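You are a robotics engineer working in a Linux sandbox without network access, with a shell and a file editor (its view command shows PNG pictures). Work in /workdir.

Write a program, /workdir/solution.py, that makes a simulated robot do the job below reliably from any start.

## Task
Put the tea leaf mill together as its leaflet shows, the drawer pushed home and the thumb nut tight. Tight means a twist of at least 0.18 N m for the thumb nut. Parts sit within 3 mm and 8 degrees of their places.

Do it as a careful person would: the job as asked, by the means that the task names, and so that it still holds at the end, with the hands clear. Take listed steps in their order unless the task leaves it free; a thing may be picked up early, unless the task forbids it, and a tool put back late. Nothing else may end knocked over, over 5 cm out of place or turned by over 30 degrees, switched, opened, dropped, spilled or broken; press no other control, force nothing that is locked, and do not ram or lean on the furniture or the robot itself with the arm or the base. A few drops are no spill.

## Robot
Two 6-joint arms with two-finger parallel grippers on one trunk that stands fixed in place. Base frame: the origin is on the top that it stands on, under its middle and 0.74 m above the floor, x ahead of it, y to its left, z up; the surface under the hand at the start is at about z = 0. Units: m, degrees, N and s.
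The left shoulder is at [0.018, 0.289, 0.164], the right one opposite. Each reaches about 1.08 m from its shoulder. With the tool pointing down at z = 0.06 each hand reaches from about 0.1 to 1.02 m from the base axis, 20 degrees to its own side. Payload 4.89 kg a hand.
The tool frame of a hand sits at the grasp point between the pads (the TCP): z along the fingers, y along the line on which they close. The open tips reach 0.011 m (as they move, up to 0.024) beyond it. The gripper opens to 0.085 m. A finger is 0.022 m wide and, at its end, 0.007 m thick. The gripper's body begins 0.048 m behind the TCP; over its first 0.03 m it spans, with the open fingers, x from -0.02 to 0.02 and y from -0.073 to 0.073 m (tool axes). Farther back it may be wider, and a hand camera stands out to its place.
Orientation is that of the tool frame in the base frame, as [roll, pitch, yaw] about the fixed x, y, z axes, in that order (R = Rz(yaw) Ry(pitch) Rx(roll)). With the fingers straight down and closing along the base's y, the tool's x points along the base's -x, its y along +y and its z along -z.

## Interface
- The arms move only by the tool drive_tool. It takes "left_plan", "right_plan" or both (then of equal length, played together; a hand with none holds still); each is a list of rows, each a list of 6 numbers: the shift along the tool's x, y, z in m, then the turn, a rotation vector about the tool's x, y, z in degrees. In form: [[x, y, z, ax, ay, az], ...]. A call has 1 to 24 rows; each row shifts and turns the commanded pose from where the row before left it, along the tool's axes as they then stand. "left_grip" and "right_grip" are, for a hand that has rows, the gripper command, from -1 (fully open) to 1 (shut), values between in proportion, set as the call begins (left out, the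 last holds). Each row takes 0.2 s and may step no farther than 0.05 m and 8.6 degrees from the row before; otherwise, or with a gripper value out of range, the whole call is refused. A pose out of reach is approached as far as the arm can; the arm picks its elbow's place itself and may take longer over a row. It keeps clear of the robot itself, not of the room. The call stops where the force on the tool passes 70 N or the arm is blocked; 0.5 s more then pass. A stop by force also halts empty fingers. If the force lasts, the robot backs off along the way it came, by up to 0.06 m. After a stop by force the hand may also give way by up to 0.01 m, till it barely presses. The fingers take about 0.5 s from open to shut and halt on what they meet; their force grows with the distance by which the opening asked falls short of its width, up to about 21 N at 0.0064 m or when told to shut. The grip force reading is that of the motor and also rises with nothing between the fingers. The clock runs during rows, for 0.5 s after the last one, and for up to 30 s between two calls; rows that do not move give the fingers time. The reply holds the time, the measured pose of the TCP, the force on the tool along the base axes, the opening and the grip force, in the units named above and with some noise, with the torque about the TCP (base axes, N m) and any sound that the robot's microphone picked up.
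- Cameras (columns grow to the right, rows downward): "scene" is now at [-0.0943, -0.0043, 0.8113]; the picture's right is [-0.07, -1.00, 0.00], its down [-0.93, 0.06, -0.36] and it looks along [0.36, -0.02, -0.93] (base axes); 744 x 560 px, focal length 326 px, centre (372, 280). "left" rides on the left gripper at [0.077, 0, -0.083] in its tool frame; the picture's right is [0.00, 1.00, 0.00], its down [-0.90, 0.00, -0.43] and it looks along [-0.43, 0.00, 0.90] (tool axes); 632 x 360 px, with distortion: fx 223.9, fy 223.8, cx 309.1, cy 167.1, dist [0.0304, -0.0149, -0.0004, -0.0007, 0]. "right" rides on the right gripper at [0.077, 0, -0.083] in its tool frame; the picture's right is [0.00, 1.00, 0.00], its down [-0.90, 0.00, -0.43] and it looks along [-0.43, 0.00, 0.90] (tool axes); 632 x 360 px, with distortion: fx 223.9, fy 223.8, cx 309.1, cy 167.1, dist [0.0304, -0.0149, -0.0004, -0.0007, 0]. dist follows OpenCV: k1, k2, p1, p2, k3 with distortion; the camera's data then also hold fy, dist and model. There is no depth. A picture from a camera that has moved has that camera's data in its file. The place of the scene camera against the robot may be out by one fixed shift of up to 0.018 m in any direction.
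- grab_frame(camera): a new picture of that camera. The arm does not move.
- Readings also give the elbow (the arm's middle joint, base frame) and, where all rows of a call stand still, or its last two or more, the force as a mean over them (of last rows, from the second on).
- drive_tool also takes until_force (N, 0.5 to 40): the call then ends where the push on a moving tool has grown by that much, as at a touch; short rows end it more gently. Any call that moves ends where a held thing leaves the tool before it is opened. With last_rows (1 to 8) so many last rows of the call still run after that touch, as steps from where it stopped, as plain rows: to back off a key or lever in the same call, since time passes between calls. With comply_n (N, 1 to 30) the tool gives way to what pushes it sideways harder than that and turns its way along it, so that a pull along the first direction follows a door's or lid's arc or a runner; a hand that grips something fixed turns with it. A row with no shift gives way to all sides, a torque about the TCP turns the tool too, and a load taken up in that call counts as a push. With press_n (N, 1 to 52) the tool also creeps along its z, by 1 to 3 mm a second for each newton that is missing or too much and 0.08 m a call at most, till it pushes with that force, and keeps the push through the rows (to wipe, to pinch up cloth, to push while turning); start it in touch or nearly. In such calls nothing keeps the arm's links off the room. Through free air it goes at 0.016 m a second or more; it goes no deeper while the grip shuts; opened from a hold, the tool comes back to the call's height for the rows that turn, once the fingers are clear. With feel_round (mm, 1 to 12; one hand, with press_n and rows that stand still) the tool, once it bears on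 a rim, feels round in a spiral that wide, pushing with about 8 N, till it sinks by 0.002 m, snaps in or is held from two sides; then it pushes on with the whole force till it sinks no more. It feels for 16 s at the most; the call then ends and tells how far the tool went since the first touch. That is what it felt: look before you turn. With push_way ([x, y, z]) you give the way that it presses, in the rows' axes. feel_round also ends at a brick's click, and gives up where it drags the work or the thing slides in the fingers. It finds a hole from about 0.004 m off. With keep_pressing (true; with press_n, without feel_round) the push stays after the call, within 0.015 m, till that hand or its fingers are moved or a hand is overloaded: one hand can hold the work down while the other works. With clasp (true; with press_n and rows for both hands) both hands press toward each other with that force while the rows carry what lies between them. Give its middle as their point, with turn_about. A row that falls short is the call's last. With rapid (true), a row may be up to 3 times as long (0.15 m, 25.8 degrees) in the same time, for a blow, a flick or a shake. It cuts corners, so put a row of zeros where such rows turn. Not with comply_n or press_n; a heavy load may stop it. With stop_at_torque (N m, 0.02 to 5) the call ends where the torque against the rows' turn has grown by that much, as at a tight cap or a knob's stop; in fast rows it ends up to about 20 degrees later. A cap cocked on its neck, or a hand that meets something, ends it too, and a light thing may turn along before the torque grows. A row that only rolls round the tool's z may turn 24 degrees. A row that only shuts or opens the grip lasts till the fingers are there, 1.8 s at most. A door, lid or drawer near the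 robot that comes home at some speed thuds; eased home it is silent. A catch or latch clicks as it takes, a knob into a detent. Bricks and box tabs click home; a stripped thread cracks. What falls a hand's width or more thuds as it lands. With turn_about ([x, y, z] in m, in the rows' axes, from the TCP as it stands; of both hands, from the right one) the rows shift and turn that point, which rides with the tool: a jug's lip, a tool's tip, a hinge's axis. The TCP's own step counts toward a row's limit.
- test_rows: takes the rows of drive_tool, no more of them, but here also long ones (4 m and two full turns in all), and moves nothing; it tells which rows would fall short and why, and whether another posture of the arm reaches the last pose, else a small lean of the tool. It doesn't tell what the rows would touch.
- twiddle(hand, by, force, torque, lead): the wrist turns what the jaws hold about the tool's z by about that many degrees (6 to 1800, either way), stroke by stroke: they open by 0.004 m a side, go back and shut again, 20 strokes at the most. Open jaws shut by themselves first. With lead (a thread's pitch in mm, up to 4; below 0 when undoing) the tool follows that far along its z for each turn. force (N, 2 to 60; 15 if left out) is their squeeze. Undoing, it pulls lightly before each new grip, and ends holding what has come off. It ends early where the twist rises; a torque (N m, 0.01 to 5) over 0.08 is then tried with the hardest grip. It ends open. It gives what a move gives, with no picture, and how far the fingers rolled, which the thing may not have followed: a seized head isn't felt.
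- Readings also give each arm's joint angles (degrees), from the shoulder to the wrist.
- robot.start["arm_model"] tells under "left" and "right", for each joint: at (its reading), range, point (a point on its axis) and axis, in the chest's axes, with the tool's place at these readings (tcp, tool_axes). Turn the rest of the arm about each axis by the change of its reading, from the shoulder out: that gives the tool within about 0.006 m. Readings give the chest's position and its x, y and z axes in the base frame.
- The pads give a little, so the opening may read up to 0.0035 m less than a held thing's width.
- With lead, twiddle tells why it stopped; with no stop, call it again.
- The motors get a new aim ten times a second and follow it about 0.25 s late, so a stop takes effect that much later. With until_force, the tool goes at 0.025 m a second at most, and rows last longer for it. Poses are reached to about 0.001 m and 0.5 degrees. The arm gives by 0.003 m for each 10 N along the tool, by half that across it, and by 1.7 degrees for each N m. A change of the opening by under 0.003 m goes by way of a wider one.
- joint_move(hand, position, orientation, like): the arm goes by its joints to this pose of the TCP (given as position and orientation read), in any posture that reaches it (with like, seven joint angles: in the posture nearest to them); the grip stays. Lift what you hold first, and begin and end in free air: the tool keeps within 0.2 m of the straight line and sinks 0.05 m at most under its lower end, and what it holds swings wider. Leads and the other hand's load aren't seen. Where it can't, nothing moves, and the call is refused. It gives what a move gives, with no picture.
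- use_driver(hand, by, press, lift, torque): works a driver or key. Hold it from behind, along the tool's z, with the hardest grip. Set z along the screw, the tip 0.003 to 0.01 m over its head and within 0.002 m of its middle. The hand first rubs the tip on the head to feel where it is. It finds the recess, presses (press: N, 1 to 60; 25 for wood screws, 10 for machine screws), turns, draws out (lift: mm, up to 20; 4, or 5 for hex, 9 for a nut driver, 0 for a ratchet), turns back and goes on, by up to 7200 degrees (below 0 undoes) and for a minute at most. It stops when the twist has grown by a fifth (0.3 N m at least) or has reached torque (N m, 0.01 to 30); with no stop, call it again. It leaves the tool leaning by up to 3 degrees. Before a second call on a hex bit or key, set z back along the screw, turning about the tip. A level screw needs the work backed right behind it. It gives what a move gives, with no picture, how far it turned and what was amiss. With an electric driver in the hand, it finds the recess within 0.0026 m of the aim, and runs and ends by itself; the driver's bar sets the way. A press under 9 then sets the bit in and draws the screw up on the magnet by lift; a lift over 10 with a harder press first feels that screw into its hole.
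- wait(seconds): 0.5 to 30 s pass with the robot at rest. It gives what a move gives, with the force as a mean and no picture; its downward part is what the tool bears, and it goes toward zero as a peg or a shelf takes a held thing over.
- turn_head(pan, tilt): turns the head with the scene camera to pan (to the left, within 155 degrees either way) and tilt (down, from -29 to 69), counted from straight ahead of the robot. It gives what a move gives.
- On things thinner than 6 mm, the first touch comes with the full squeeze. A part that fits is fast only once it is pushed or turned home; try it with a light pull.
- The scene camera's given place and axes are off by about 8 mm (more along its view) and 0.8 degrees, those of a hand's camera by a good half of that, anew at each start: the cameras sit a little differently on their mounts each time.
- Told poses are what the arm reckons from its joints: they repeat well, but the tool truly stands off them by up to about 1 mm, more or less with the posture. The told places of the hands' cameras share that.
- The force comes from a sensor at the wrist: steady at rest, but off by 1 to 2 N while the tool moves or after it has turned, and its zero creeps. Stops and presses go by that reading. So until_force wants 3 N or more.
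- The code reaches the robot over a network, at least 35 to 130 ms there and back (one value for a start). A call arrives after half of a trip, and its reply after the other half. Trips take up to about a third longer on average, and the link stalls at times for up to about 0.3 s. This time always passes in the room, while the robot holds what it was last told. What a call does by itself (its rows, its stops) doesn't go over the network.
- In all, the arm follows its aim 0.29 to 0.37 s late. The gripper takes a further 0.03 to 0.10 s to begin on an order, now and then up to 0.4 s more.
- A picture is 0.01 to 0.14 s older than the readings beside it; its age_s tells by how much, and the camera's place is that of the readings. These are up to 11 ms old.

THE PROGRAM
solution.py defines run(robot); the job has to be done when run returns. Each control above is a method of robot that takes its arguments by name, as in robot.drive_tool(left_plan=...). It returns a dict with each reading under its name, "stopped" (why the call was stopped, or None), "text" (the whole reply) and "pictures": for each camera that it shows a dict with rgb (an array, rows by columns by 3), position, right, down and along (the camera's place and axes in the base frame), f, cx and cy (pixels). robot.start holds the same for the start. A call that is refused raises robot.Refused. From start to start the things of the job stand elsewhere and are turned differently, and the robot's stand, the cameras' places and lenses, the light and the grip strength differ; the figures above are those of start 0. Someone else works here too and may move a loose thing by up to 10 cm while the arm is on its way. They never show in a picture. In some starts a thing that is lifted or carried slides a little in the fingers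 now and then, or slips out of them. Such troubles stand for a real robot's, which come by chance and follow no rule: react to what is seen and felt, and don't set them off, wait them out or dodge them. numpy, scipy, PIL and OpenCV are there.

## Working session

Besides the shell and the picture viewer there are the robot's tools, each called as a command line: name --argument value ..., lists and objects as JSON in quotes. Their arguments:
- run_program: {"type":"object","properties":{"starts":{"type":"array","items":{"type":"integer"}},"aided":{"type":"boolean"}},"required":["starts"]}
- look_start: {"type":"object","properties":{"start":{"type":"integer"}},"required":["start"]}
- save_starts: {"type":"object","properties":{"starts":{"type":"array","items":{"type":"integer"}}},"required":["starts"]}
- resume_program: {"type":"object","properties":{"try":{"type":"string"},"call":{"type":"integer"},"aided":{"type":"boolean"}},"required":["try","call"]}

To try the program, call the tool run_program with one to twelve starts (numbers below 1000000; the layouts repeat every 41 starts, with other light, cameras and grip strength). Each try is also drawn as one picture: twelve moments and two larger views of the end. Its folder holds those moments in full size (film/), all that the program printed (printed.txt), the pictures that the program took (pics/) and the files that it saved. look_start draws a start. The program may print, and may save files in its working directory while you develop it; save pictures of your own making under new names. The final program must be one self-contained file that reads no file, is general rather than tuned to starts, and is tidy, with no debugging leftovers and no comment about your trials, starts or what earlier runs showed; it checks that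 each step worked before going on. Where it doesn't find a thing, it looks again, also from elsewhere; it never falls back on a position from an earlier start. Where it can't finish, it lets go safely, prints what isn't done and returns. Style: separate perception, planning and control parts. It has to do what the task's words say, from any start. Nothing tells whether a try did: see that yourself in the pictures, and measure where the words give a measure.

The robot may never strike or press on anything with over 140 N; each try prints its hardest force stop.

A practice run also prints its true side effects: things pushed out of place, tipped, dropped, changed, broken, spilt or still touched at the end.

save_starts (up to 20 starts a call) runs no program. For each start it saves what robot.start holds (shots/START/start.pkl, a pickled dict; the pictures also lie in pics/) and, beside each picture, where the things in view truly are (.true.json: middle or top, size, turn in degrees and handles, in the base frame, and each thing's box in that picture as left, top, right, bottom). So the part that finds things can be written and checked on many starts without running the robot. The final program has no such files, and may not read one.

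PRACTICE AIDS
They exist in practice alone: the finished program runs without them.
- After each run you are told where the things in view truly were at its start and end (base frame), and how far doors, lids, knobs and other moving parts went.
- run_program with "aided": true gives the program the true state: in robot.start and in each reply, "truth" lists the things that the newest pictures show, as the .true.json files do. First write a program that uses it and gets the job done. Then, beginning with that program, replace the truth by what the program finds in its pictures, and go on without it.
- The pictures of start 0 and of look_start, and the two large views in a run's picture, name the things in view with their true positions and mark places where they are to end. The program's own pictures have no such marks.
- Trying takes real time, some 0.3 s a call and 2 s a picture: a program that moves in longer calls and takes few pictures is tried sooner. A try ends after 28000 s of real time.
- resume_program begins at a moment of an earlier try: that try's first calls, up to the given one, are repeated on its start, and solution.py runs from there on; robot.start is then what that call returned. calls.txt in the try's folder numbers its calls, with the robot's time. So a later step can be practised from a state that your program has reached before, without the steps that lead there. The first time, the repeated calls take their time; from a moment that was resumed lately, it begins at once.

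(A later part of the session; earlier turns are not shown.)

```bash
cd /workdir && sed -n 1,340p src/d_planning.py
```

```text
# =============================================================================
# Planning
#
# A hand's state is [x, y, z, yaw, tilt]: the TCP, and the tool turned from
# straight down. The camera is on the side opposite to the yaw, and a positive
# tilt lowers it. The yaw is not wrapped, so it tells how the wrist is wound.
# =============================================================================


SIDES = ("right", "left")  # the right hand first: the wall hems the left one in
OTHER = {"left": "right", "right": "left"}


def tool_axes(states):
    """The tool's axes, as columns, for an array of states."""
    ahead, side = heading(states[..., 3]), heading(states[..., 3] + 90)
    tilt = np.radians(states[..., 4:5])
    return np.stack([-ahead * np.cos(tilt) - UP * np.sin(tilt), side,
                     ahead * np.sin(tilt) - UP * np.cos(tilt)], axis=-1)


def tool_frame(state):
    return Frame(state[:3], tool_axes(np.asarray(state, float)))


def shifted(state, shift):
    return np.asarray(state, float) + np.r_[shift, 0.0, 0.0]


def between(a, b, step=0.012, turn=4.0):
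    """States on the straight way from a to b, both included."""
    count = max(np.linalg.norm(b[:3] - a[:3]) / step, np.linalg.norm(b[3:] - a[3:]) / turn)
    return np.linspace(a, b, int(np.ceil(count)) + 1)


def segment_distance(points, a, b):
    along = np.sum((points - a) * (b - a), axis=-1, keepdims=True) / np.sum((b - a) ** 2, axis=-1, keepdims=True)
    return np.linalg.norm(points - a - np.clip(along, 0, 1) * (b - a), axis=-1)


def capsule_distances(points, capsules):
    """From each of the points to each of the capsules (end, end, radius), along a new last axis."""
    a, b, radii = map(np.array, zip(*capsules))
    span = np.sum((b - a) ** 2, axis=1)
    along = points @ (b - a).T - np.sum(a * (b - a), axis=1)
    share = np.clip(along / span, 0, 1)
    square = np.sum(points**2, axis=-1, keepdims=True) - 2 * points @ a.T + np.sum(a**2, axis=1)
    return np.sqrt(np.abs(square + share * (share * span - 2 * along))) - radii


def box_distance(points, low, high):
    out = np.maximum(np.asarray(low) - points, points - np.asarray(high))
    return np.linalg.norm(np.maximum(out, 0), axis=-1) + np.minimum(out.max(axis=-1), 0)


def leaflet_distance(points):
    x, y, z = np.moveaxis(points, -1, 0)
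    front = unit(np.array([-LEAFLET_TOP, LEAFLET_LEAN]))
    back = unit(np.array([LEAFLET_TOP, LEAFLET_DEPTH - LEAFLET_LEAN]))
    profile = np.max([front[0] * x + front[1] * z, back[0] * (x - LEAFLET_DEPTH) + back[1] * z,
                      z - LEAFLET_TOP], axis=0)
    beside = np.abs(y) - LEAFLET_HALF_WIDTH
    return np.hypot(np.maximum(profile, 0), np.maximum(beside, 0)) + np.minimum(np.maximum(profile, beside), 0)


def thing_distance(thing, points):
    """From points in a thing's frame to a simple hull of it."""
    if thing is LEAFLET:
        return leaflet_distance(points) - 0.007
    if thing is MILL:
        return np.min([box_distance(points, (-0.066, -0.066, 0), (0.066, 0.066, 0.012)),
                       box_distance(points, (-0.055, -0.055, 0), (0.055, 0.055, 0.078)),
                       segment_distance(points, UP * 0.08, UP * (SPINDLE_TIP - 0.004)) - 0.005], axis=0)
    if thing.round:
        rim = np.hypot(points[..., 0], points[..., 1])
        return box_distance(np.stack([rim, points[..., 2]], axis=-1), (-1, 0), (thing.radius, thing.height))
    return box_distance(points, *thing.bounds)


def hand_balls(opening):
    """Balls [x, y, z, radius] that cover the fingers, the gripper and its camera, in the tool frame."""
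    tip, half = tip_reach(opening), opening / 2
    balls = [(0, 0, z, 0.041) for z in (-0.105, -0.14, -0.175, -0.21)]
    balls += [(-0.038, 0, -0.1, 0.022), (0.055, 0, -0.105, 0.02), (0.084, 0, -0.097, 0.028)]
    for s in (-1, 1):
        balls += [(x, s * (half + 0.0035), tip - z, 0.005) for x in (-0.007, 0.007) for z in (0.005, 0.014)]
        balls += [(0, s * (half + 0.006), tip - 0.028, 0.013), (0, s * (half + 0.008), tip - 0.048, 0.018),
                  (0, s * (0.04 + 0.18 * opening), -0.062, 0.02), (0, s * 0.02, -0.07, 0.022)]
    return np.array(balls)


def load_balls(load):
    """Balls that cover a held part, in the tool frame."""
    form, in_tool = load.form, load.in_tool
    low, high = form.bounds
    if form.round:
        radius = min(form.radius, form.height / 2)
        ring = heading(np.arange(0, 360, 45)) * (form.radius - radius) + form.middle
        return np.c_[in_tool(ring), np.full(len(ring), radius * 1.15)]
    radius = (high - low).min() / 2
    grid = itertools.product(*(np.linspace(a + radius, b - radius, int(np.ceil((b - a) / radius / 1.5 - 0.3)))
                               for a, b in zip(low, high)))
    centres = in_tool(list(grid))
    return np.c_[centres, np.full(len(centres), radius * 1.15)]


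class Linkage:
    """One arm's links, in the elbow-up posture that it starts in."""

    def __init__(self, model, chest):
        self.base, shoulder, _, elbow, wrist, knuckle, _ = np.array(model["point"]) + chest
        tcp, pointing = np.array(model["tcp"]) + chest, np.array(model["tool_axes"])[2]
        inward = unit(shoulder - self.base)
        self.side = np.sign(self.base[1])
        self.upper_offset, self.fore_offset, self.tool_offset = (np.array([shoulder, elbow, knuckle]) - self.base) @ inward
        self.upper = np.linalg.norm(np.cross(elbow - shoulder, inward))
        self.fore = np.linalg.norm(wrist - elbow)
        self.tool = (tcp - knuckle) @ pointing
        self.link = np.linalg.norm(tcp - self.tool * pointing - knuckle)
        self.limits = np.delete(model["range"], 2, axis=0)

    def solve(self, states):
        """The joints' slack (degrees; below 0 out of reach) and the links, as (end, end, radius) by name."""
        axes = tool_axes(states)
        pointing = axes[..., 2]
        corner = states[:, :3] - self.tool * pointing
        out = corner - self.base
        span = np.maximum(np.hypot(out[:, 0], out[:, 1]), 1e-6)
        swing = azimuth(out) + self.side * np.degrees(np.arcsin(np.minimum(self.tool_offset / span, 1)))
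        ahead, inward = heading(swing), heading(swing - 90 * self.side)
        link = unit(np.cross(inward, pointing)) * self.side
        knuckle = corner - self.link * link
        reach, rise = np.sum((knuckle - self.base) * ahead, axis=1), knuckle[:, 2] - self.base[2]
        far = np.hypot(reach, rise)
        bend = np.arccos(np.clip((far**2 - self.upper**2 - self.fore**2) / (2 * self.upper * self.fore), -1, 1))
        lean = np.arctan2(reach, rise) - np.arctan2(self.fore * np.sin(bend), self.upper + self.fore * np.cos(bend))
        nod = lean + bend + np.arctan2(link[:, 2], np.sum(link * ahead, axis=1))
        splay = np.degrees(np.arccos(np.clip(np.sum(inward * pointing, axis=1), -1, 1)))
        roll = np.degrees(np.arctan2(np.sum(link * axes[..., 1], axis=1), np.sum(link * -axes[..., 0], axis=1)))
        roll = states[:, 3] - swing + wrap(-roll - states[:, 3] + swing)
        joints = np.c_[-self.side * swing, np.degrees(np.c_[lean, bend, nod]), splay, self.side * roll]
        slack = np.minimum(joints - self.limits[:, 0], self.limits[:, 1] - joints).min(axis=1)
        slack = np.min([slack, np.degrees(bend) - 8, 58 - np.abs(splay - 90),
                        (span - self.tool_offset - 0.025) * 1000], axis=0)
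        shoulder = self.base + self.upper_offset * inward
        elbow = shoulder + self.upper * (ahead * np.sin(lean)[:, None] + UP * np.cos(lean)[:, None])
        step = (self.upper_offset - self.fore_offset) * inward
        wrist = knuckle - (self.tool_offset - self.fore_offset) * inward
        base = np.broadcast_to(self.base, shoulder.shape)
        links = {"base": (base * (1, 1, 0), base + 0.02 * UP, 0.063),
                 "shoulder": (base + 0.038 * inward, shoulder + 0.02 * inward, 0.06),
                 "upper arm": (shoulder, elbow, 0.051),
                 "bulge": (elbow + 0.17 * (shoulder - elbow), elbow + 0.15 * (shoulder - elbow), 0.075),
                 "elbow": (elbow + 0.01 * inward, elbow - step + 0.012 * inward, 0.057),
                 "forearm": (elbow - step, wrist, 0.04),
                 "wrist": (wrist - 0.02 * inward, knuckle, 0.041),
                 "knuckle": (knuckle - 0.01 * link, corner + 0.01 * link, 0.041),
                 "hand": (corner - 0.02 * pointing, corner + 0.13 * pointing, 0.041)}
        return slack, links

    def swing(self, state):
        """The azimuth of the arm's plane, which is the yaw with the wrist at its middle."""
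        out = state[:3] - self.tool * tool_axes(state)[:, 2] - self.base
        lead = np.degrees(np.arcsin(min(self.tool_offset / max(np.hypot(*out[:2]), 1e-6), 1)))
        return azimuth(out) + self.side * lead

    def unwound(self, state):
        """The same pose, with the yaw at which the wrist is within half a turn of its middle."""
        state = np.array(state, float)
        swing = self.swing(state)
        state[3] = swing + wrap(state[3] - swing)
        return state


MAST = [(np.array(a), np.array(b), radius) for a, b, radius in (
    ((0.0, 0, 0.0), (0.0, 0, 0.035), 0.056),
    ((0.035, 0, 0.08), (-0.1, 0, 0.085), 0.037),
    ((-0.01, 0, 0.1), (-0.13, 0, 0.8), 0.018),
    ((-0.11, -0.05, 0.84), (-0.11, 0.05, 0.84), 0.08))]


def arm_capsules(linkage, state):
    """An arm with its hand, as (end, end, radius)."""
    hand = tool_frame(state)
    return [(a[0], b[0], radius) for a, b, radius in linkage.solve(state[None])[1].values()] + [
        (*hand([(0, -0.04, -0.05), (0, 0.04, -0.05)]), 0.04),
        (*hand([(0, -0.04, -0.01), (0, 0.04, -0.01)]), 0.025),
        (*hand([(0, 0, -0.1), (0.084, 0, -0.097)]), 0.03)]


class Space:
    """The room for one hand's moves, with the other arm standing still.

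    Gaps are what is left beyond the margins, so any gap of 0 or more will do.
    """

    HAND_MARGIN, LINK_MARGIN = 0.035, 0.04  # from the arms, as the robot itself keeps them
    ROOM_MARGIN = 0.012
    CRUISE_MARGIN, CLOSE_MARGIN = 0.02, 0.003

    def __init__(self, world, linkage, opening, load=None, other_arm=()):
        self.world, self.linkage, self.other_arm = world, linkage, other_arm
        self.balls = hand_balls(opening)
        self.bare = len(self.balls)
        if load is not None:
            self.balls = np.vstack([self.balls, load_balls(load)])

    def gaps(self, states, close=False, touching=()):
        """The least gap at each state; close work may go low, and among the things it is touching."""
        return self.all_gaps(states, close, touching).min(axis=1)

    def all_gaps(self, states, close=False, touching=()):
        """A row for each state, a column for each obstacle."""
        states = np.atleast_2d(states)
        slack, links = self.linkage.solve(states)
        hand = states[:, None, :3] + np.einsum("nij,bj->nbi", tool_axes(states), self.balls[:, :3])
        points, radii = [hand], [self.balls[:, 3]]
        for name, count in (("hand", 2), ("knuckle", 4), ("wrist", 4), ("forearm", 10),
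                            ("elbow", 4), ("bulge", 1), ("upper arm", 10), ("shoulder", 4)):
            a, b, radius = links[name]
            points.append(np.linspace(a, b, count, axis=1))
            radii.append(np.full(count, radius))
        points, radii = np.concatenate(points, axis=1), np.concatenate(radii)
        held, outer = len(self.balls), len(self.balls) + 6
        apart = np.full(len(radii), self.LINK_MARGIN)
        apart[:held], apart[self.bare:held] = self.HAND_MARGIN, self.CLOSE_MARGIN
        apart += self.world.caution

        def least(distances, margins):
            return (distances - (radii + margins)[:distances.shape[1]]).min(axis=1)

        gaps = [(slack - 3) / 300, least(self.world.wall - points[..., 1], self.ROOM_MARGIN)]
        gaps.append(least(capsule_distances(points, MAST).min(axis=2), self.ROOM_MARGIN + self.world.caution))
        if self.other_arm:
            gaps.append(least(capsule_distances(points, self.other_arm).min(axis=2), apart))
        for name, count in (("base", outer), ("shoulder", outer), ("upper arm", outer), ("bulge", held),
                            ("forearm", self.bare)):
            a, b, radius = links[name]
            gaps.append(least(segment_distance(points[:, :count], a[:, None], b[:, None]) - radius, apart))
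        gaps.append(least(hand[:, :7, 2], 0.008) if close else least(hand[..., 2], self.world.floor))
        gaps.append((points[..., 2] - radii)[:, held + 2:].min(axis=1) - HOPPER.height - self.ROOM_MARGIN)
        for thing, place in self.world.everything().items():
            if thing.part not in touching:
                reach = points if thing in (MILL, LEAFLET) else hand
                gaps.append(least(thing_distance(thing, place.local(reach)),
                                  self.CLOSE_MARGIN if close else self.CRUISE_MARGIN))
        return np.transpose(gaps)

    def way_out(self, start):
        """The corners of a way up out of the work, as far as there is room, and then off whatever it is too near to."""
        rise = between(start, raised(start, PERCH))
        gaps = self.gaps(rise, close=True, touching=(MILL, *STEPS))
        top = rise[np.minimum.accumulate(gaps) >= min(gaps[0], 0) - 0.001][-1]
        steps = 0.025 * unit(np.array(list(itertools.product((0, -1, 1), repeat=3))))
        aside = np.array([shifted(top, step) for step in steps])
        scores = np.minimum(self.gaps(aside, close=True), 0.005)
        scores[0] += 0.007
        return [top, aside[scores.argmax()]]

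    def route(self, start, goal):
        """The corners of a clear way from start to goal, or None. Only by its ends is it as near to things as they are."""
        ends = np.array([start, goal])
        end_gaps = self.all_gaps(ends)

        def free(states):
            away = np.linalg.norm((states[:, None] - ends)[..., :2], axis=2)
            bars = (end_gaps + 0.25 * np.maximum(away - 0.06, 0)[..., None]).min(axis=1)
            return (self.all_gaps(states) >= np.minimum(bars, 0) - 0.001).all(axis=1)

        def clear(a, b):
            return free(between(a, b)).all()

        if self.gaps(goal, close=True, touching=(MILL, *STEPS))[0] < -0.004:
            return None
        if clear(start, goal):
            return [goal]
        stops = np.vstack([ends, *(some[free(some)][:50] for some in self._stops(start, goal))])
        apart = stops[:, None] - stops
        costs = (np.linalg.norm(apart[..., :3], axis=2) + np.linalg.norm(apart[..., 3:], axis=2) / 400) ** 1.5 + 0.03
        passed = set()
        for _ in range(150):
            before = dijkstra(costs, indices=1, return_predecessors=True)[1]
            path = [0]
            while before[path[-1]] >= 0:
                path.append(before[path[-1]])
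            for leg in set(zip(path, path[1:])) - passed:
                if clear(*stops[list(leg)]):
                    passed.add(leg)
                else:
                    costs[leg] = costs[leg[::-1]] = np.inf
            if passed.issuperset(zip(path, path[1:])):
                return self._shorten(stops[path], clear) if len(path) > 1 else None
        return None

    @staticmethod
    def _stops(start, goal):
        """Some lots of states that a way might go by."""
        random = np.random.default_rng(0)
        yield np.array([np.r_[end[:2], max(end[2], z), end[3], tilt]
                        for end in (start, goal) for z in (0, 0.25, 0.32) for tilt in (end[4], 0)])
        for end in (start, goal):
            yield end + random.normal(0, (0.07, 0.07, 0.05, 25, 12), (150, 5))
        low, high = sorted((start[3], goal[3]))
        for reach in (0.3, 0.6):
            yield random.uniform((0.15, -reach, 0.22, low - 25, 0), (0.2 + reach, reach, 0.2 + reach / 2, high + 25, 0), (150, 5))

    @staticmethod
    def _shorten(way, clear):
        corners, at = [], 0
        while at < len(way) - 1:
            at = next((k for k in range(len(way) - 1, at + 1, -1) if clear(way[at], way[k])), at + 1)
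            corners.append(way[at])
        return corners


CAMERA_IN_TOOL = np.array([0.077, 0.0, -0.083])
CLEAR_SIGHT = 19.0  # the angle from the tool's z at which the camera looks past the fingers, with room all round
ALL_YAWS = np.arange(0, 360, 15.0)
STROKE = 150.0  # how far to either side of its middle the wrist turns the nut
PERCH = 0.225  # the height of the TCP from which it looks before it goes down


def viewing_state(target, yaw, slant, distance):
    """The camera looks at the target in the yaw's direction, slanting from straight down; backward if below 0."""
    camera = target - distance * tool_frame([0, 0, 0, yaw, slant]).R[:, 2]
    tilt = slant - CLEAR_SIGHT
    return np.r_[camera - tool_frame([0, 0, 0, yaw, tilt])(CAMERA_IN_TOOL), yaw, tilt]


def holding_state(hold, place, yaw, tilt):
    """The state that puts the pads on the hold. Tilted pads meet it near their lowest corner."""
    across, _, pointing = tool_frame([0, 0, 0, yaw, tilt]).R.T
    tip = place(hold.point) - 0.0066 * np.clip(tilt / 30, -1, 1) * across * (1, 1, 0) + 0.011 * abs(across[2]) * UP
    return np.r_[tip - tip_reach(hold.width) * pointing, yaw, tilt]


def pinching(form, place, pinch, turn, yaw, tilt):
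    """The state that pinches a fallen part, and the load, which is to be set down turned toward upright by so much."""
```

```bash
cd /workdir && sed -n 340,670p src/d_planning.py
```

```text
    """The state that pinches a fallen part, and the load, which is to be set down turned toward upright by so much."""
    after = tipped(form.part, form.axis, form.angle - np.sign(form.angle) * turn)
    own = place * form.inner
    goal = own * after.inner.inverse()
    across, _, pointing = tool_frame([0, 0, 0, yaw, tilt]).R.T
    tip = own(pinch.point) + 0.008 * pointing
    for table in (place, goal):
        up = table.R[:, 2]
        tip += up * max(0.003 + 0.011 * abs(across @ up) - table.local(tip)[2], 0)
    state = np.r_[tip - tip_reach(pinch.width) * pointing, yaw, tilt]
    return state, Load(after, pinch, tool_frame(state).inverse() * goal, for_fitting=False)


def placing_state(load, goal, yaw=None):
    """The state that stands a held part at the goal. A round part gets the yaw, another the winding nearest to it."""
    up = load.in_tool.R[:, 2]
    tilt = np.degrees(np.arctan2(-up[0], -up[2]))
    if not load.form.round:
        needed = goal.yaw - (tool_frame([0, 0, 0, 0, tilt]) * load.in_tool).yaw
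        yaw = needed if yaw is None else yaw + wrap(needed - yaw)
    return np.r_[goal.p - tool_frame([0, 0, 0, yaw, tilt])(load.in_tool.p), yaw, tilt]


def at_depth(state, mill, y):
    """The state shifted along the drawer's way, till the TCP has this y in the mill's frame."""
    return shifted(state, mill.R[:, 1] * (y - mill.local(state[:3])[1]))


def drawer_states(load, mill, yaw=None, play=0.001):
    """The held drawer before its slot, this far over the slot's floor, and then as far in as the fingers allow."""
    out = placing_state(load, mill * Frame((0, -0.105, DRAWER.seat[2] + play)), yaw)
    return out, at_depth(out, mill, -0.08)


def pushing_states(mill, yaw, tilt):
    """Shut fingers behind the knob of the half open drawer, and then on the knob with the drawer home."""
    across, _, pointing = tool_frame([0, 0, 0, yaw, tilt]).R.T
    corner = tip_reach(0) * pointing + 0.011 * across * np.sign(across @ mill.R[:, 1])
    return [np.r_[mill((0, y, 0.029)) - corner, yaw, tilt] for y in (KNOB_HOME - 0.053, KNOB_HOME)]


def carried(state, before, after):
    """The state that keeps to a thing as it goes from one place to another."""
    return np.r_[after(before.local(state[:3])), state[3] + wrap(after.yaw - before.yaw), state[4]]


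def backed_off(state, distance):
    return shifted(state, -distance * tool_axes(state)[:, 2])


def raised(state, height):
    return np.r_[state[:2], max(state[2], height), state[3:]]


def from_above(way, height=PERCH):
    """The way, led in to from a perch straight over its first state."""
    return [*np.linspace(raised(way[0], height), way[0], 4)[:-1], *way]


def gape(hold):
    """The opening with which the fingers go round a hold."""
    return min(hold.width + 0.024, FULL_OPENING)


def slack_grip(hold):
    """The opening with which they let go of it."""
    return min(hold.width + 0.016, FULL_OPENING)


@dataclass
class Choice:
    """A way for one hand (states, the first of them reached through free air), and a rest for the other."""

    side: str
    way: np.ndarray
    rest: np.ndarray
    score: float


@dataclass
class Grasp:
    """How a part is to be taken up, and how it will then sit in the hand."""

    choice: Choice
    load: Load


class Planner:
    """Chooses among ways for the hands."""

    ENOUGH = 0.015  # a gap beyond this is no better

    def __init__(self, world, arms):
        self.world = world
        self.arms = arms  # by side: they tell their present state and opening
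        self.linkages = {side: arm.linkage for side, arm in arms.items()}

    def imagining(self, thing, place):
        """A planner for the world with a thing elsewhere."""
        world = replace(self.world, places=Places(self.world.places), last_seen=dict(self.world.last_seen))
        world.put(thing, place)
        return Planner(world, self.arms)

    def space(self, side, opening, load=None, rest=None):
        other = OTHER[side]
        rest = self.arms[other].state if rest is None else rest
        return Space(self.world, self.linkages[side], opening, load, arm_capsules(self.linkages[other], rest))

    def rests(self, side):
        """States in which an idle arm may wait, swung to all sides."""
        linkage = self.linkages[side]
        options = []
        for swing in linkage.side * np.array([0, 15, 30, 45, 65, 90, 125, -30, -60]):
            foot = linkage.base * (1, 1, 0) + linkage.tool_offset * heading(swing - 90 * linkage.side)
            options.append([[*(foot + reach * heading(swing) + z * UP), swing, 0] for reach, z in
                            ((0.62, 0.45), (0.48, 0.5), (0.34, 0.45), (0.34, 0.62), (0.26, 0.7))])
        options = np.array(options)
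        clear = Space(self.world, linkage, FULL_OPENING).gaps(options.reshape(-1, 5)).reshape(len(options), -1) >= 0
        clear &= (options[..., 0] > -0.25) & (options[..., 0] < 0.72) & (options[..., 1] > -0.8)
        return np.array([states[fine.argmax()] for states, fine in zip(options, clear) if fine.any()])

    def home(self, side, other_states):
        """The first of a hand's rests that leaves room for the other arm in all of these states."""
        rests = self.rests(side)
        gaps = np.min([self.space(side, FULL_OPENING, None, state).gaps(rests) for state in other_states], axis=0)
        return first(rest for rest, gap in zip(rests, gaps) if gap >= 0.01)

    def moves(self, choice):
        """The legs (side, corners) that bring the idle hand to its rest and the other to the chosen way, or None."""
        side, other = choice.side, OTHER[choice.side]
        go, rest = (side, choice.way[0]), (other, choice.rest)
        passing = between(self.arms[other].state, choice.rest, 0.08, 20)
        homes = [(side, self.home(side, states)) for states in ([choice.rest], passing)]
        homes += [(side, state) for state in self.rests(side)[3:6]]
        for plan in ([rest, go], *([home, rest, go] for home in homes if home[1] is not None)):
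            states, legs = {hand: arm.state for hand, arm in self.arms.items()}, []
            for hand, goal in plan:
                if np.abs((goal - states[hand]) * (300, 300, 300, 1, 1)).max() > 1.5 or goal is go[1]:
                    space = self.space(hand, self.arms[hand].opening, self.world.loads.get(hand), states[OTHER[hand]])
                    legs.append((hand, space.route(states[hand], goal)))
                    states[hand] = goal
                    if not legs[-1][1]:
                        break
            else:
                return legs
        return None

    def choose(self, side, ways, opening, load=None, close=True, touching=(), costs=0.0):
        """The clearest of the ways, less its cost, or None where none is clear."""
        linkage, other = self.linkages[side], OTHER[side]
        ways = np.array(ways, float)
        for way in ways:
            way[:, 3] += linkage.unwound(way[0])[3] - way[0, 3]
        costs = costs + 1e-5 * np.abs(ways[:, 0, 3] - self.arms[side].state[3])

        def gaps(space):
            return space.gaps(ways.reshape(-1, 5), close, touching).reshape(len(ways), -1).min(axis=1)

        alone = gaps(Space(self.world, linkage, opening, load))
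        ways, alone, costs = ways[alone >= 0], alone[alone >= 0], costs[alone >= 0]
        hope = np.max(np.minimum(alone, self.ENOUGH) - costs, initial=-np.inf)
        best, tries, idle = None, 4, self.arms[other].state
        rests = [idle] * bool(idle[2] > 0.4 or other in self.world.loads) + list(self.rests(other))
        for count, rest in enumerate(rests if len(ways) else ()):
            bother = 0.005 + 0.0005 * count if count else 0.0
            bar = best.score if best else -np.inf
            if hope - bother <= bar or not tries:
                break
            space = self.space(side, opening, load, rest)
            together = gaps(space)
            scores = np.where(together >= 0, np.minimum(alone, np.minimum(together + 0.008, self.ENOUGH)) - costs, -np.inf)
            if scores.max() - bother > bar:
                way, home = ways[scores.argmax()], self.home(side, [rest])
                if home is not None and space.route(home, way[0]):
                    best = Choice(side, way, rest, scores.max() - bother)
                else:
                    tries -= 1
        return best

    def viewing(self, side, target, bearing, slant, distance, close=False):
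        """A way to where the camera looks at the target, as near to this bearing and slant as may be."""
        changes = list(itertools.product(np.arange(-180, 180, 20), (0, 12), (0, 0.06, 0.14), (0, 180)))
        states = [viewing_state(target, bearing + turn + about, (slant - steeper) * (-1 if about else 1), distance + back)
                  for turn, steeper, back, about in changes]
        ways = [from_above([state]) if close else [state] for state in states]
        costs = np.abs(changes) @ (4e-4, 6e-4, 0.1, 1e-5)
        return self.choose(side, ways, self.arms[side].opening, self.world.loads.get(side), close, costs=costs)

    def approach(self, side, options):
        """The grasp for the clearest of these pairs of a state and a load, or None."""
        ways = [from_above([backed_off(grip, back) for back in (0.07, 0.045, 0.02, 0)], height)
                for height in (PERCH, 0.14) for grip, _ in options]
        load = options[0][1]
        choice = self.choose(side, ways, gape(load.hold), touching=(load.part,), costs=np.repeat((0, 0.01), len(options)))
        return choice and Grasp(choice, min(options, key=lambda option: abs(wrap(option[0][3] - choice.way[-1][3])))[1])

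    def grasps(self, side, part, for_fitting):
        """Clear grasps of a part where it stands, the best liked first."""
        place = self.world.places[part]
        for hold in part.holds if for_fitting else part.spare_holds:
            for tilt, yaws in itertools.product(hold.tilts, [[place.yaw + yaw] for yaw in hold.yaws] or [ALL_YAWS]):
                grips = [holding_state(hold, place, yaw, tilt) for yaw in yaws]
                yield self.approach(side, [(grip, Load(part, hold, tool_frame(grip).inverse() * place, for_fitting))
                                           for grip in grips])

    def pinches(self, side, form, to_turn):
        """Clear grasps of a fallen part: from the side that is to come up, or else only to fetch it as it lies."""
        place = self.world.places[form]
        places = [Frame.upright(*place.p, yaw) for yaw in ALL_YAWS] if form.round else [place]
        for pinch in form.part.pinches:
            jaw = form.inner.R[:, pinch.axis]
            if not to_turn and abs(jaw[2]) < 0.4:
                ways = itertools.product([0], ANY_TILT, azimuth(jaw) + np.array([90, -90]))
            elif pinch.axis == form.axis:
                top = azimuth(np.sign(form.angle) * np.cross(jaw, UP))
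                ways = [(turn, tilt, top + 180 * (tilt > 0)) for turn in ((90, 75) if abs(form.angle) < 135 else (100, 90))
                        for high in (35, 43, 27) for tilt in (high - turn, high) if high - turn > -70]
            else:
                continue
            for turn, tilt, yaw in ways:
                yield self.approach(side, [pinching(form, lies, pinch, turn, lies.yaw + yaw, tilt) for lies in places])

    def fitting(self, side, load):
        """The way that brings a held part to its seat."""
        part, seat = load.part, self.world.seat(load.part)
        if part is DRAWER:
            out, inside = drawer_states(load, self.world.places[MILL])
            ways = [from_above([out, inside, *pushing_states(self.world.places[MILL], *out[3:])])]
        elif part is NUT:
            middle = self.linkages[side].swing(placing_state(load, seat, 0))
            ways = [from_above([placing_state(load, seat, middle + roll) for roll in np.linspace(STROKE, -STROKE, 11)])]
        else:
            states = [placing_state(load, seat, yaw) for yaw in (ALL_YAWS if part.round else [None])]
            ways = [from_above([state], state[2] + SPINDLE_TIP + 0.03 - part.seat[2]) for state in states]
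        return self.choose(side, ways, slack_grip(load.hold), load, touching=(MILL, part, *self.world.fitted))

    def pushing(self):
        """A way that pushes the drawer home."""
        mill = self.world.places[MILL]
        ways = [from_above(pushing_states(mill, mill.yaw + yaw, tilt)) for yaw, tilt in ((90, 0), (-90, -32), (-90, -42))]
        return first(self.choose(side, ways, 0.0, touching=(MILL, *self.world.fitted)) for side in SIDES)

    def direct(self, form):
        """A grasp from which a standing part can be fitted, or a fallen one turned; None if there is none."""
        if form is form.part:
            return first(grasp for side in SIDES for grasp in self.grasps(side, form, True)
                         if grasp and self.fitting(side, grasp.load))
        return first(grasp for side in SIDES for grasp in self.pinches(side, form, True)
                     if grasp and any(self.setting_down(side, grasp.load, spot) for spot in self.free_spots(grasp.load.form)))

    def fittable(self, part):
        """Whether there is room at the mill to fit the part, wherever it comes from."""
        return any(self.fitting(side, Load(part, hold, tool_frame(holding_state(hold, Frame(), yaw, tilt)).inverse()))
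                   for side in SIDES for hold in part.holds for tilt in hold.tilts for yaw in hold.yaws or (0,))

    def free_spots(self, form):
        """Places on the table with room round them, those near the part and the middle first."""
        spots = np.array(list(itertools.product(np.arange(0.16, 0.5, 0.035), np.arange(-0.35, 0.36, 0.035), [0.01])))
        room = [thing_distance(thing, place.local(spots)) for thing, place in self.world.places.items()
                if thing.part is not form.part]
        room += [np.linalg.norm((spots - linkage.base)[:, :2], axis=1) - 0.22 for linkage in self.linkages.values()]
        spots = spots[np.min(room, axis=0) > form.radius + 0.035] * (1, 1, 0)
        last = self.world.last_seen[form.part]
        far = np.linalg.norm(spots - last.p, axis=1) + 0.7 * np.linalg.norm(spots - (0.3, 0, 0), axis=1)
        return [Frame.upright(*point, last.yaw + turn) * Frame(-form.middle * (1, 1, 0))
                for point in spots[np.argsort(far)][:25]
                for turn in ((0,) if form.round else (0, 45, -45, 90, -90, 135, -135, 180))]

    def setting_down(self, side, load, spot):
        ways = [from_above([placing_state(load, spot, yaw)]) for yaw in (ALL_YAWS if load.form.round else [None])]
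        return self.choose(side, ways, slack_grip(load.hold), load, touching=(load.part,))

    def handy(self, form, spot):
        """Whether the work could go on with the part at this spot, with room to spare."""
        grasp = self.imagining(form.settled, spot).direct(form.settled)
        return grasp is not None and grasp.choice.score > 0.004

    def parking(self, side, load):
        """A way to set a held part down, if possible where it is handy."""
        options = ((spot, self.setting_down(side, load, spot)) for spot in self.free_spots(load.form))
        anywhere = None
        for spot, choice in options:
            if choice and self.handy(load.form, spot):
                return choice
            anywhere = anywhere or choice
        return anywhere

    def relay(self, form):
        """A grasp that takes a part from an awkward place to a handy one, or None."""
        options = self.grasps if form is form.part else self.pinches
        grasps = [grasp for side in SIDES for grasp in itertools.islice(filter(None, options(side, form, False)), 3)]
        grasps.sort(key=lambda grasp: (grasp.choice.side != SIDES[0]) * 0.01 - min(grasp.choice.score, 0.008))
        for spot in self.free_spots(form) if grasps else ():
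            grasp = first(grasp for grasp in grasps if self.setting_down(grasp.choice.side, grasp.load, spot))
            if grasp and self.handy(form, spot):
                return grasp
        return None

    def mill_move(self, parts):
        """The way that turns the mill by its spindle, and shifts it a little if need be, till these parts can be fitted."""
        mill, hold = self.world.places[MILL], MILL.holds[0]
        shifts = [np.zeros(3), *(heading(np.arange(0, 360, 45)) * 0.035)]
        moves = sorted(itertools.product((0, 25, -25, 50, -50, 80, -80, 110, -110, 145, -145, 180, -180), shifts),
                       key=lambda move: abs(move[0]) + 2000 * np.linalg.norm(move[1]))
        for turn, shift in moves[1:] if HOPPER not in self.world.fitted else ():
            steps = np.linspace(0, 1, 3 + abs(turn) // 12)
            places = [Frame.upright(*(mill.p + shift * k), mill.yaw + turn * k) for k in steps]
            there = self.imagining(MILL, places[-1])
            if not self._mill_passes(places) or not all(there.fittable(part) for part in parts):
                continue
            ways = []
            for yaw in ALL_YAWS:
                grips = [holding_state(hold, place, yaw + turn * k, 0) for place, k in zip(places, steps)]
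                ways.append([raised(grips[0], PERCH), *grips, raised(grips[-1], PERCH)])
            choice = first(self.choose(side, ways, gape(hold), touching=(MILL, *self.world.fitted)) for side in SIDES)
            if choice:
                return choice
        return None

    def _mill_passes(self, places):
        corners = np.array(square(0.066, 0.012))
        outline = np.concatenate([np.linspace(a, b, 12) for a, b in zip(corners, np.roll(corners, 1, axis=0))])
        points = np.array([place(outline) for place in places])
        gaps = [thing_distance(thing, place.local(points)) for thing, place in self.world.places.items()
                if thing is not MILL]
        gaps = np.min([*gaps, capsule_distances(points, MAST).min(axis=2)], axis=(0, 2))
        return gaps.min() >= min(0.008, gaps[0] - 0.001)
```

```bash
cd /workdir && cat src/e_control.py
```

```text
# =============================================================================
# Control
# =============================================================================


class Link:
    """Calls the robot and keeps its newest readings."""

    def __init__(self, robot):
        self.robot, self.readings = robot, robot.start

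    def call(self, control, **arguments):
        self.readings = getattr(self.robot, control)(**arguments)
        return self.readings


class Arm:
    """Moves one hand along straight ways, by touch where asked."""

    MAX_ROWS = 24
    LAST_STEP = 0.002  # a short last row ends a move calmly and exactly
    STILL = [0.0] * 6

    def __init__(self, link, side, linkage):
        self.link, self.side, self.linkage = link, side, linkage

    def reading(self, name):
        return self.link.readings[f"{self.side}_{name}"]

    @property
    def opening(self):
        return self.reading("opening")

    @property
    def frame(self):
        return Frame(self.reading("position"),
                     Rotation.from_euler("xyz", self.reading("orientation"), degrees=True).as_matrix())

    @property
    def state(self):
        frame = self.frame
        yaw = azimuth(frame.R[:, 1]) - 90
        tilt = np.degrees(np.arctan2(frame.R[:, 2] @ heading(yaw), -frame.R[2, 2]))
        return self.linkage.unwound([*frame.p, yaw, tilt])

    def drive(self, rows, **options):
        """Returns why it was stopped or fell short, or None."""
        if "grip" in options:
            options[f"{self.side}_grip"] = options.pop("grip")
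        reply = self.link.call("drive_tool", **{f"{self.side}_plan": rows}, **options)
        return reply["stopped"] or ("the arm fell short" if "out of reach" in reply["text"] else None)

    def go(self, goals, step, **options):
        """Goes through the states in straight lines. Returns why it did not get there, or None."""
        way = np.array([self.state, *goals], float)
        states = np.vstack([way[0], *(between(a, b, step, turn=8.0)[1:] for a, b in zip(way, way[1:]))])
        last = states[max(len(states) - 2, 0)] - way[-1]
        length = max(np.linalg.norm(last[:3]), np.linalg.norm(last[3:]) / 400)
        if length > 1.5 * self.LAST_STEP:
            states = np.insert(states, -1, way[-1] + last * self.LAST_STEP / length, axis=0)
        for start in range(1, len(states), self.MAX_ROWS):
            frames = [self.frame, *map(tool_frame, states[start:start + self.MAX_ROWS])]
            steps = [a.inverse() * b for a, b in zip(frames, frames[1:])]
            rows = [[*map(float, s.p), *map(float, Rotation.from_matrix(s.R).as_rotvec(degrees=True))] for s in steps]
            if not options and "fall short" in self.link.robot.test_rows(**{f"{self.side}_plan": rows})["text"]:
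                return "the arm would fall short"
            stopped = self.drive(rows, **options)
            if stopped:
                return stopped
        return None

    def move(self, *goals, step=0.025):
        """Goes through the states in free air."""
        stopped = self.go(goals, step)
        expect(not stopped, stopped)

    def feel(self, *goals, force=5.0, **options):
        """Goes slowly through the states till it meets something; tells whether it did."""
        return bool(self.go(goals, 0.005, until_force=force, **options))

    def roll(self, yaw, lead=0.0, **options):
        """Turns the tool about its own axis to this yaw, as on a thread of this lead. Returns why it was stopped, or None."""
        turn = float(self.state[3] - yaw)
        count = int(abs(turn) // 20) + 1
        return self.drive([[0.0, 0.0, lead * turn / 360, 0.0, 0.0, 0.0], *[[0.0] * 5 + [turn / count]] * count], **options)

    def feel_round(self):
        """Feels round for the way down, with a light push."""
        self.drive([self.STILL] * 2, press_n=8, feel_round=3, push_way=[*map(float, -self.frame.R[2])])

    def grips(self, hold):
        """Whether the shut fingers stand as far apart as they should."""
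        return abs(self.opening + 0.0005 - hold.width) < 0.0032

    def holds(self, hold):
        """Whether there is still something between them."""
        return self.opening > 0.3 * hold.width

    def open(self, opening=FULL_OPENING):
        command = float(np.interp(opening, [0.0, 0.0177, 0.0297, 0.0423, 0.0552, 0.0683, 0.085],
                                  [1.0, 0.6, 0.3, 0.0, -0.3, -0.6, -1.0]))
        self.drive([self.STILL] * 2, grip=command)

    def shut(self):
        self.drive([self.STILL] * 3, grip=1.0)


class Hands:
    """Brings the two hands about the room, each out of the other's way."""

    def __init__(self, link, world):
        model, chest = link.readings["arm_model"], np.array(link.readings["chest position"])
        self.world = world
        self.arms = {side: Arm(link, side, Linkage(model[side], chest)) for side in SIDES}
        self.planner = Planner(world, self.arms)

    def space(self, side):
        return self.planner.space(side, self.arms[side].opening, self.world.loads.get(side))

    def follow(self, side, corners):
        for corner in corners:
            self.arms[side].move(corner, step=0.025 if side in self.world.loads else 0.04)

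    def travel(self, side, goal):
        """Goes to the state by a clear way; tells whether there was one."""
        corners = self.space(side).route(self.arms[side].state, self.arms[side].linkage.unwound(goal))
        self.follow(side, corners or ())
        return bool(corners)

    def reach(self, choice):
        """Clears the other arm away and goes to the first state of the chosen way. Returns the arm."""
        for side, corners in expect(self.planner.moves(choice), "there is no clear way"):
            self.follow(side, corners)
        return self.arms[choice.side]

    def withdraw(self, side):
        arm = self.arms[side]
        for corner in self.space(side).way_out(arm.state):
            if np.linalg.norm((corner - arm.state)[:3]) > 0.01:
                arm.feel(corner, force=12)

    def check_way(self, side, states, touching):
        """That a way, from where the hand is, is still clear."""
        way = [self.arms[side].state, *states]
        states = np.vstack([between(a, b) for a, b in zip(way, way[1:])])
        expect(self.space(side).gaps(states, True, touching).min() > -0.003, "something is in the way")


class Eyes:
    """Takes pictures with the hands' cameras and keeps the world up to date with them."""

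    def __init__(self, link, hands, world):
        self.link, self.hands, self.world = link, hands, world
        self.cameras = {side: arm.frame.inverse() * camera_frame(link.readings["pictures"][side])
                        for side, arm in hands.arms.items()}
        self.mounts = dict.fromkeys(SIDES)  # how each camera truly sits against that, once it is known

    def view(self, side):
        arm, other = self.hands.arms[side], self.hands.arms[OTHER[side]]
        capsules = [*MAST, *arm_capsules(arm.linkage, arm.state)[:6], *arm_capsules(other.linkage, other.state)]
        picture = self.link.robot.grab_frame(camera=side)["pictures"][side]
        return View(picture, arm.frame, arm.opening, self.cameras[side], capsules, self.mounts[side])

    def look(self, side):
        """Takes in a new view and returns it, with the things that it shows."""
        view, load = self.view(side), self.world.loads.get(side)
        return view, take_in(self.world, view, [follow_load(view, load, bodies_of(self.world))] if load else [])

    def see(self, side, thing, within=0.012, may_hide=False):
        """Looks for a thing that should be in view, and insists that it is still much where it was."""
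        before = self.world.places[thing]
        _, shown = self.look(side)
        if thing.part not in shown and not may_hide:
            self.world.forget(thing.part)
        change = before.inverse() * self.world.places[thing]
        expect(np.linalg.norm(change.p[:2]) < within and (thing.round or abs(change.yaw) < 6), f"the {thing.name} has moved")

    def look_from(self, target, bearing, slant, distance, sides=None, close=False):
        """Like look, from a state as near to this as may be; if possible with the hand that is at work."""
        arms = self.hands.arms
        sides = sides or sorted(SIDES, key=lambda side: (not self.mounts[side], arms[side].state[2] > 0.4))
        choice = first(self.hands.planner.viewing(side, target, bearing, slant, distance, close) for side in sides)
        if choice is None:
            return None, {}
        arm = self.hands.reach(choice)
        if close:
            self.look(choice.side)
            self.hands.check_way(choice.side, choice.way[-1:], [])
            expect(not arm.feel(choice.way[-1]), "the hand met something")
        sight = self.look(choice.side)
        if close:
            arm.move(choice.way[0])
        return sight

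    def survey(self):
        """Finds the table, the wall, the leaflet and the things of the job from high above."""
        world, arms = self.world, self.hands.arms
        extent = max(max(a[1], b[1]) + radius for a, b, radius in arm_capsules(arms["left"].linkage, arms["left"].state))
        world.wall = max(world.wall, extent + 0.015)
        for arm in arms.values():
            arm.move(raised(arm.state, 0.44), step=0.04)
        views = []
        for (x, tilt), side in itertools.product(((0.38, 20), (0.335, -20)), reversed(SIDES)):
            if self.hands.travel(side, [x, 0.25 * arms[side].linkage.side, 0.49, 0, tilt]):
                views.append(self.view(side))
        bounds = np.array([view.table_bounds() for view in expect(views, "no lookout can be reached")])
        world.table = np.array([bounds[:, 0].min(axis=0), bounds[:, 1].max(axis=0)])
        world.wall = max(world.wall, np.median(bounds[:, 1, 1]) + 0.005)
        world.put(LEAFLET, expect(find_leaflet(views), "the leaflet is not to be seen"))
        for view in views:
            take_in(world, view)

    def seek(self, part):
        """Looks for a part from all sides of where it was last seen, and then all over the table."""
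        last = self.world.last_seen.get(part)
        lookouts = [(last.p, bearing, 20, 0.36) for bearing in (0, 120, -120)] if last else []
        lookouts += [(np.array([x, y, 0]), azimuth(np.array([x - 0.25, y])), 15, 0.42)
                     for x in (0.3, 0.08, 0.6) for y in (0, -0.35, 0.35)]
        if not any(part in self.look_from(*lookout)[1] for lookout in lookouts):
            self.world.tumbled.add(part)
            raise Setback(f"the {part.name} is not to be found")

    def inspect(self, part):
        """Looks closely from three sides at a part that may have fallen over, to tell how it lies."""
        world, views = self.world, []
        spot = world.last_seen[part].p
        side = "left" if spot[1] > 0.3 else "right"
        if not self.mounts[side]:
            self.calibrate(side)
        for turn in (0, 80, -80):
            bearing = azimuth(spot - self.hands.arms[side].linkage.base) + turn
            view, shown = self.look_from(world.last_seen[part](part.middle * UP), bearing, 45, 0.2, [side], close=True)
            expect(np.linalg.norm(world.last_seen[part].p - spot) < 0.04, f"the {part.name} has moved")
            views += [view] if view else []
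        world.forget(part)
        world.put(*expect(attitude(world, part, views), f"it is not plain how the {part.name} lies"))
        world.tumbled.discard(part)

    def calibrate(self, side):
        """Finds how a camera truly sits, from views of the mill across its four corners."""
        mill, views = self.world.places[MILL], []
        bearing = mill.yaw % 90 - 45
        for turn, slant, distance in ((0, 0, 0.27), (90, 50, 0.3), (0, -25, 0.28), (-90, 50, 0.3)):
            view, shown = self.look_from(mill((0, 0, 0.08)), bearing + turn, slant, distance, [side])
            if MILL in shown:
                expect(np.linalg.norm(shown[MILL].place.p - mill.p) < 0.035, "the mill has moved")
                views.append(view)
        self.mounts[side] = expect(len(views) >= 3 and calibrate(self.world, views), "the views of the mill do not agree")
        return views

    def find_front(self, views=()):
        """Looks at the mill's sides till it is plain which of them has the slot."""
        world = self.world
        signs = [slot_signs(view, world.places[MILL]) for view in views]
        for turn in (90, 45, 225, 135, 315, 0, 180, 270):
            if front_of(signs) is not None:
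                break
            mill = world.places[MILL]
            view, shown = self.look_from(mill((0, 0, 0.06)), mill.yaw + turn, 48, 0.32)
            signs += [slot_signs(view, world.places[MILL])] if MILL in shown else []
        expect(front_of(signs) is not None, "the drawer's slot is not to be seen")
        world.put(MILL, world.places[MILL] * Frame.upright(0, 0, 0, 90 * front_of(signs)))
        world.front_known = True
```

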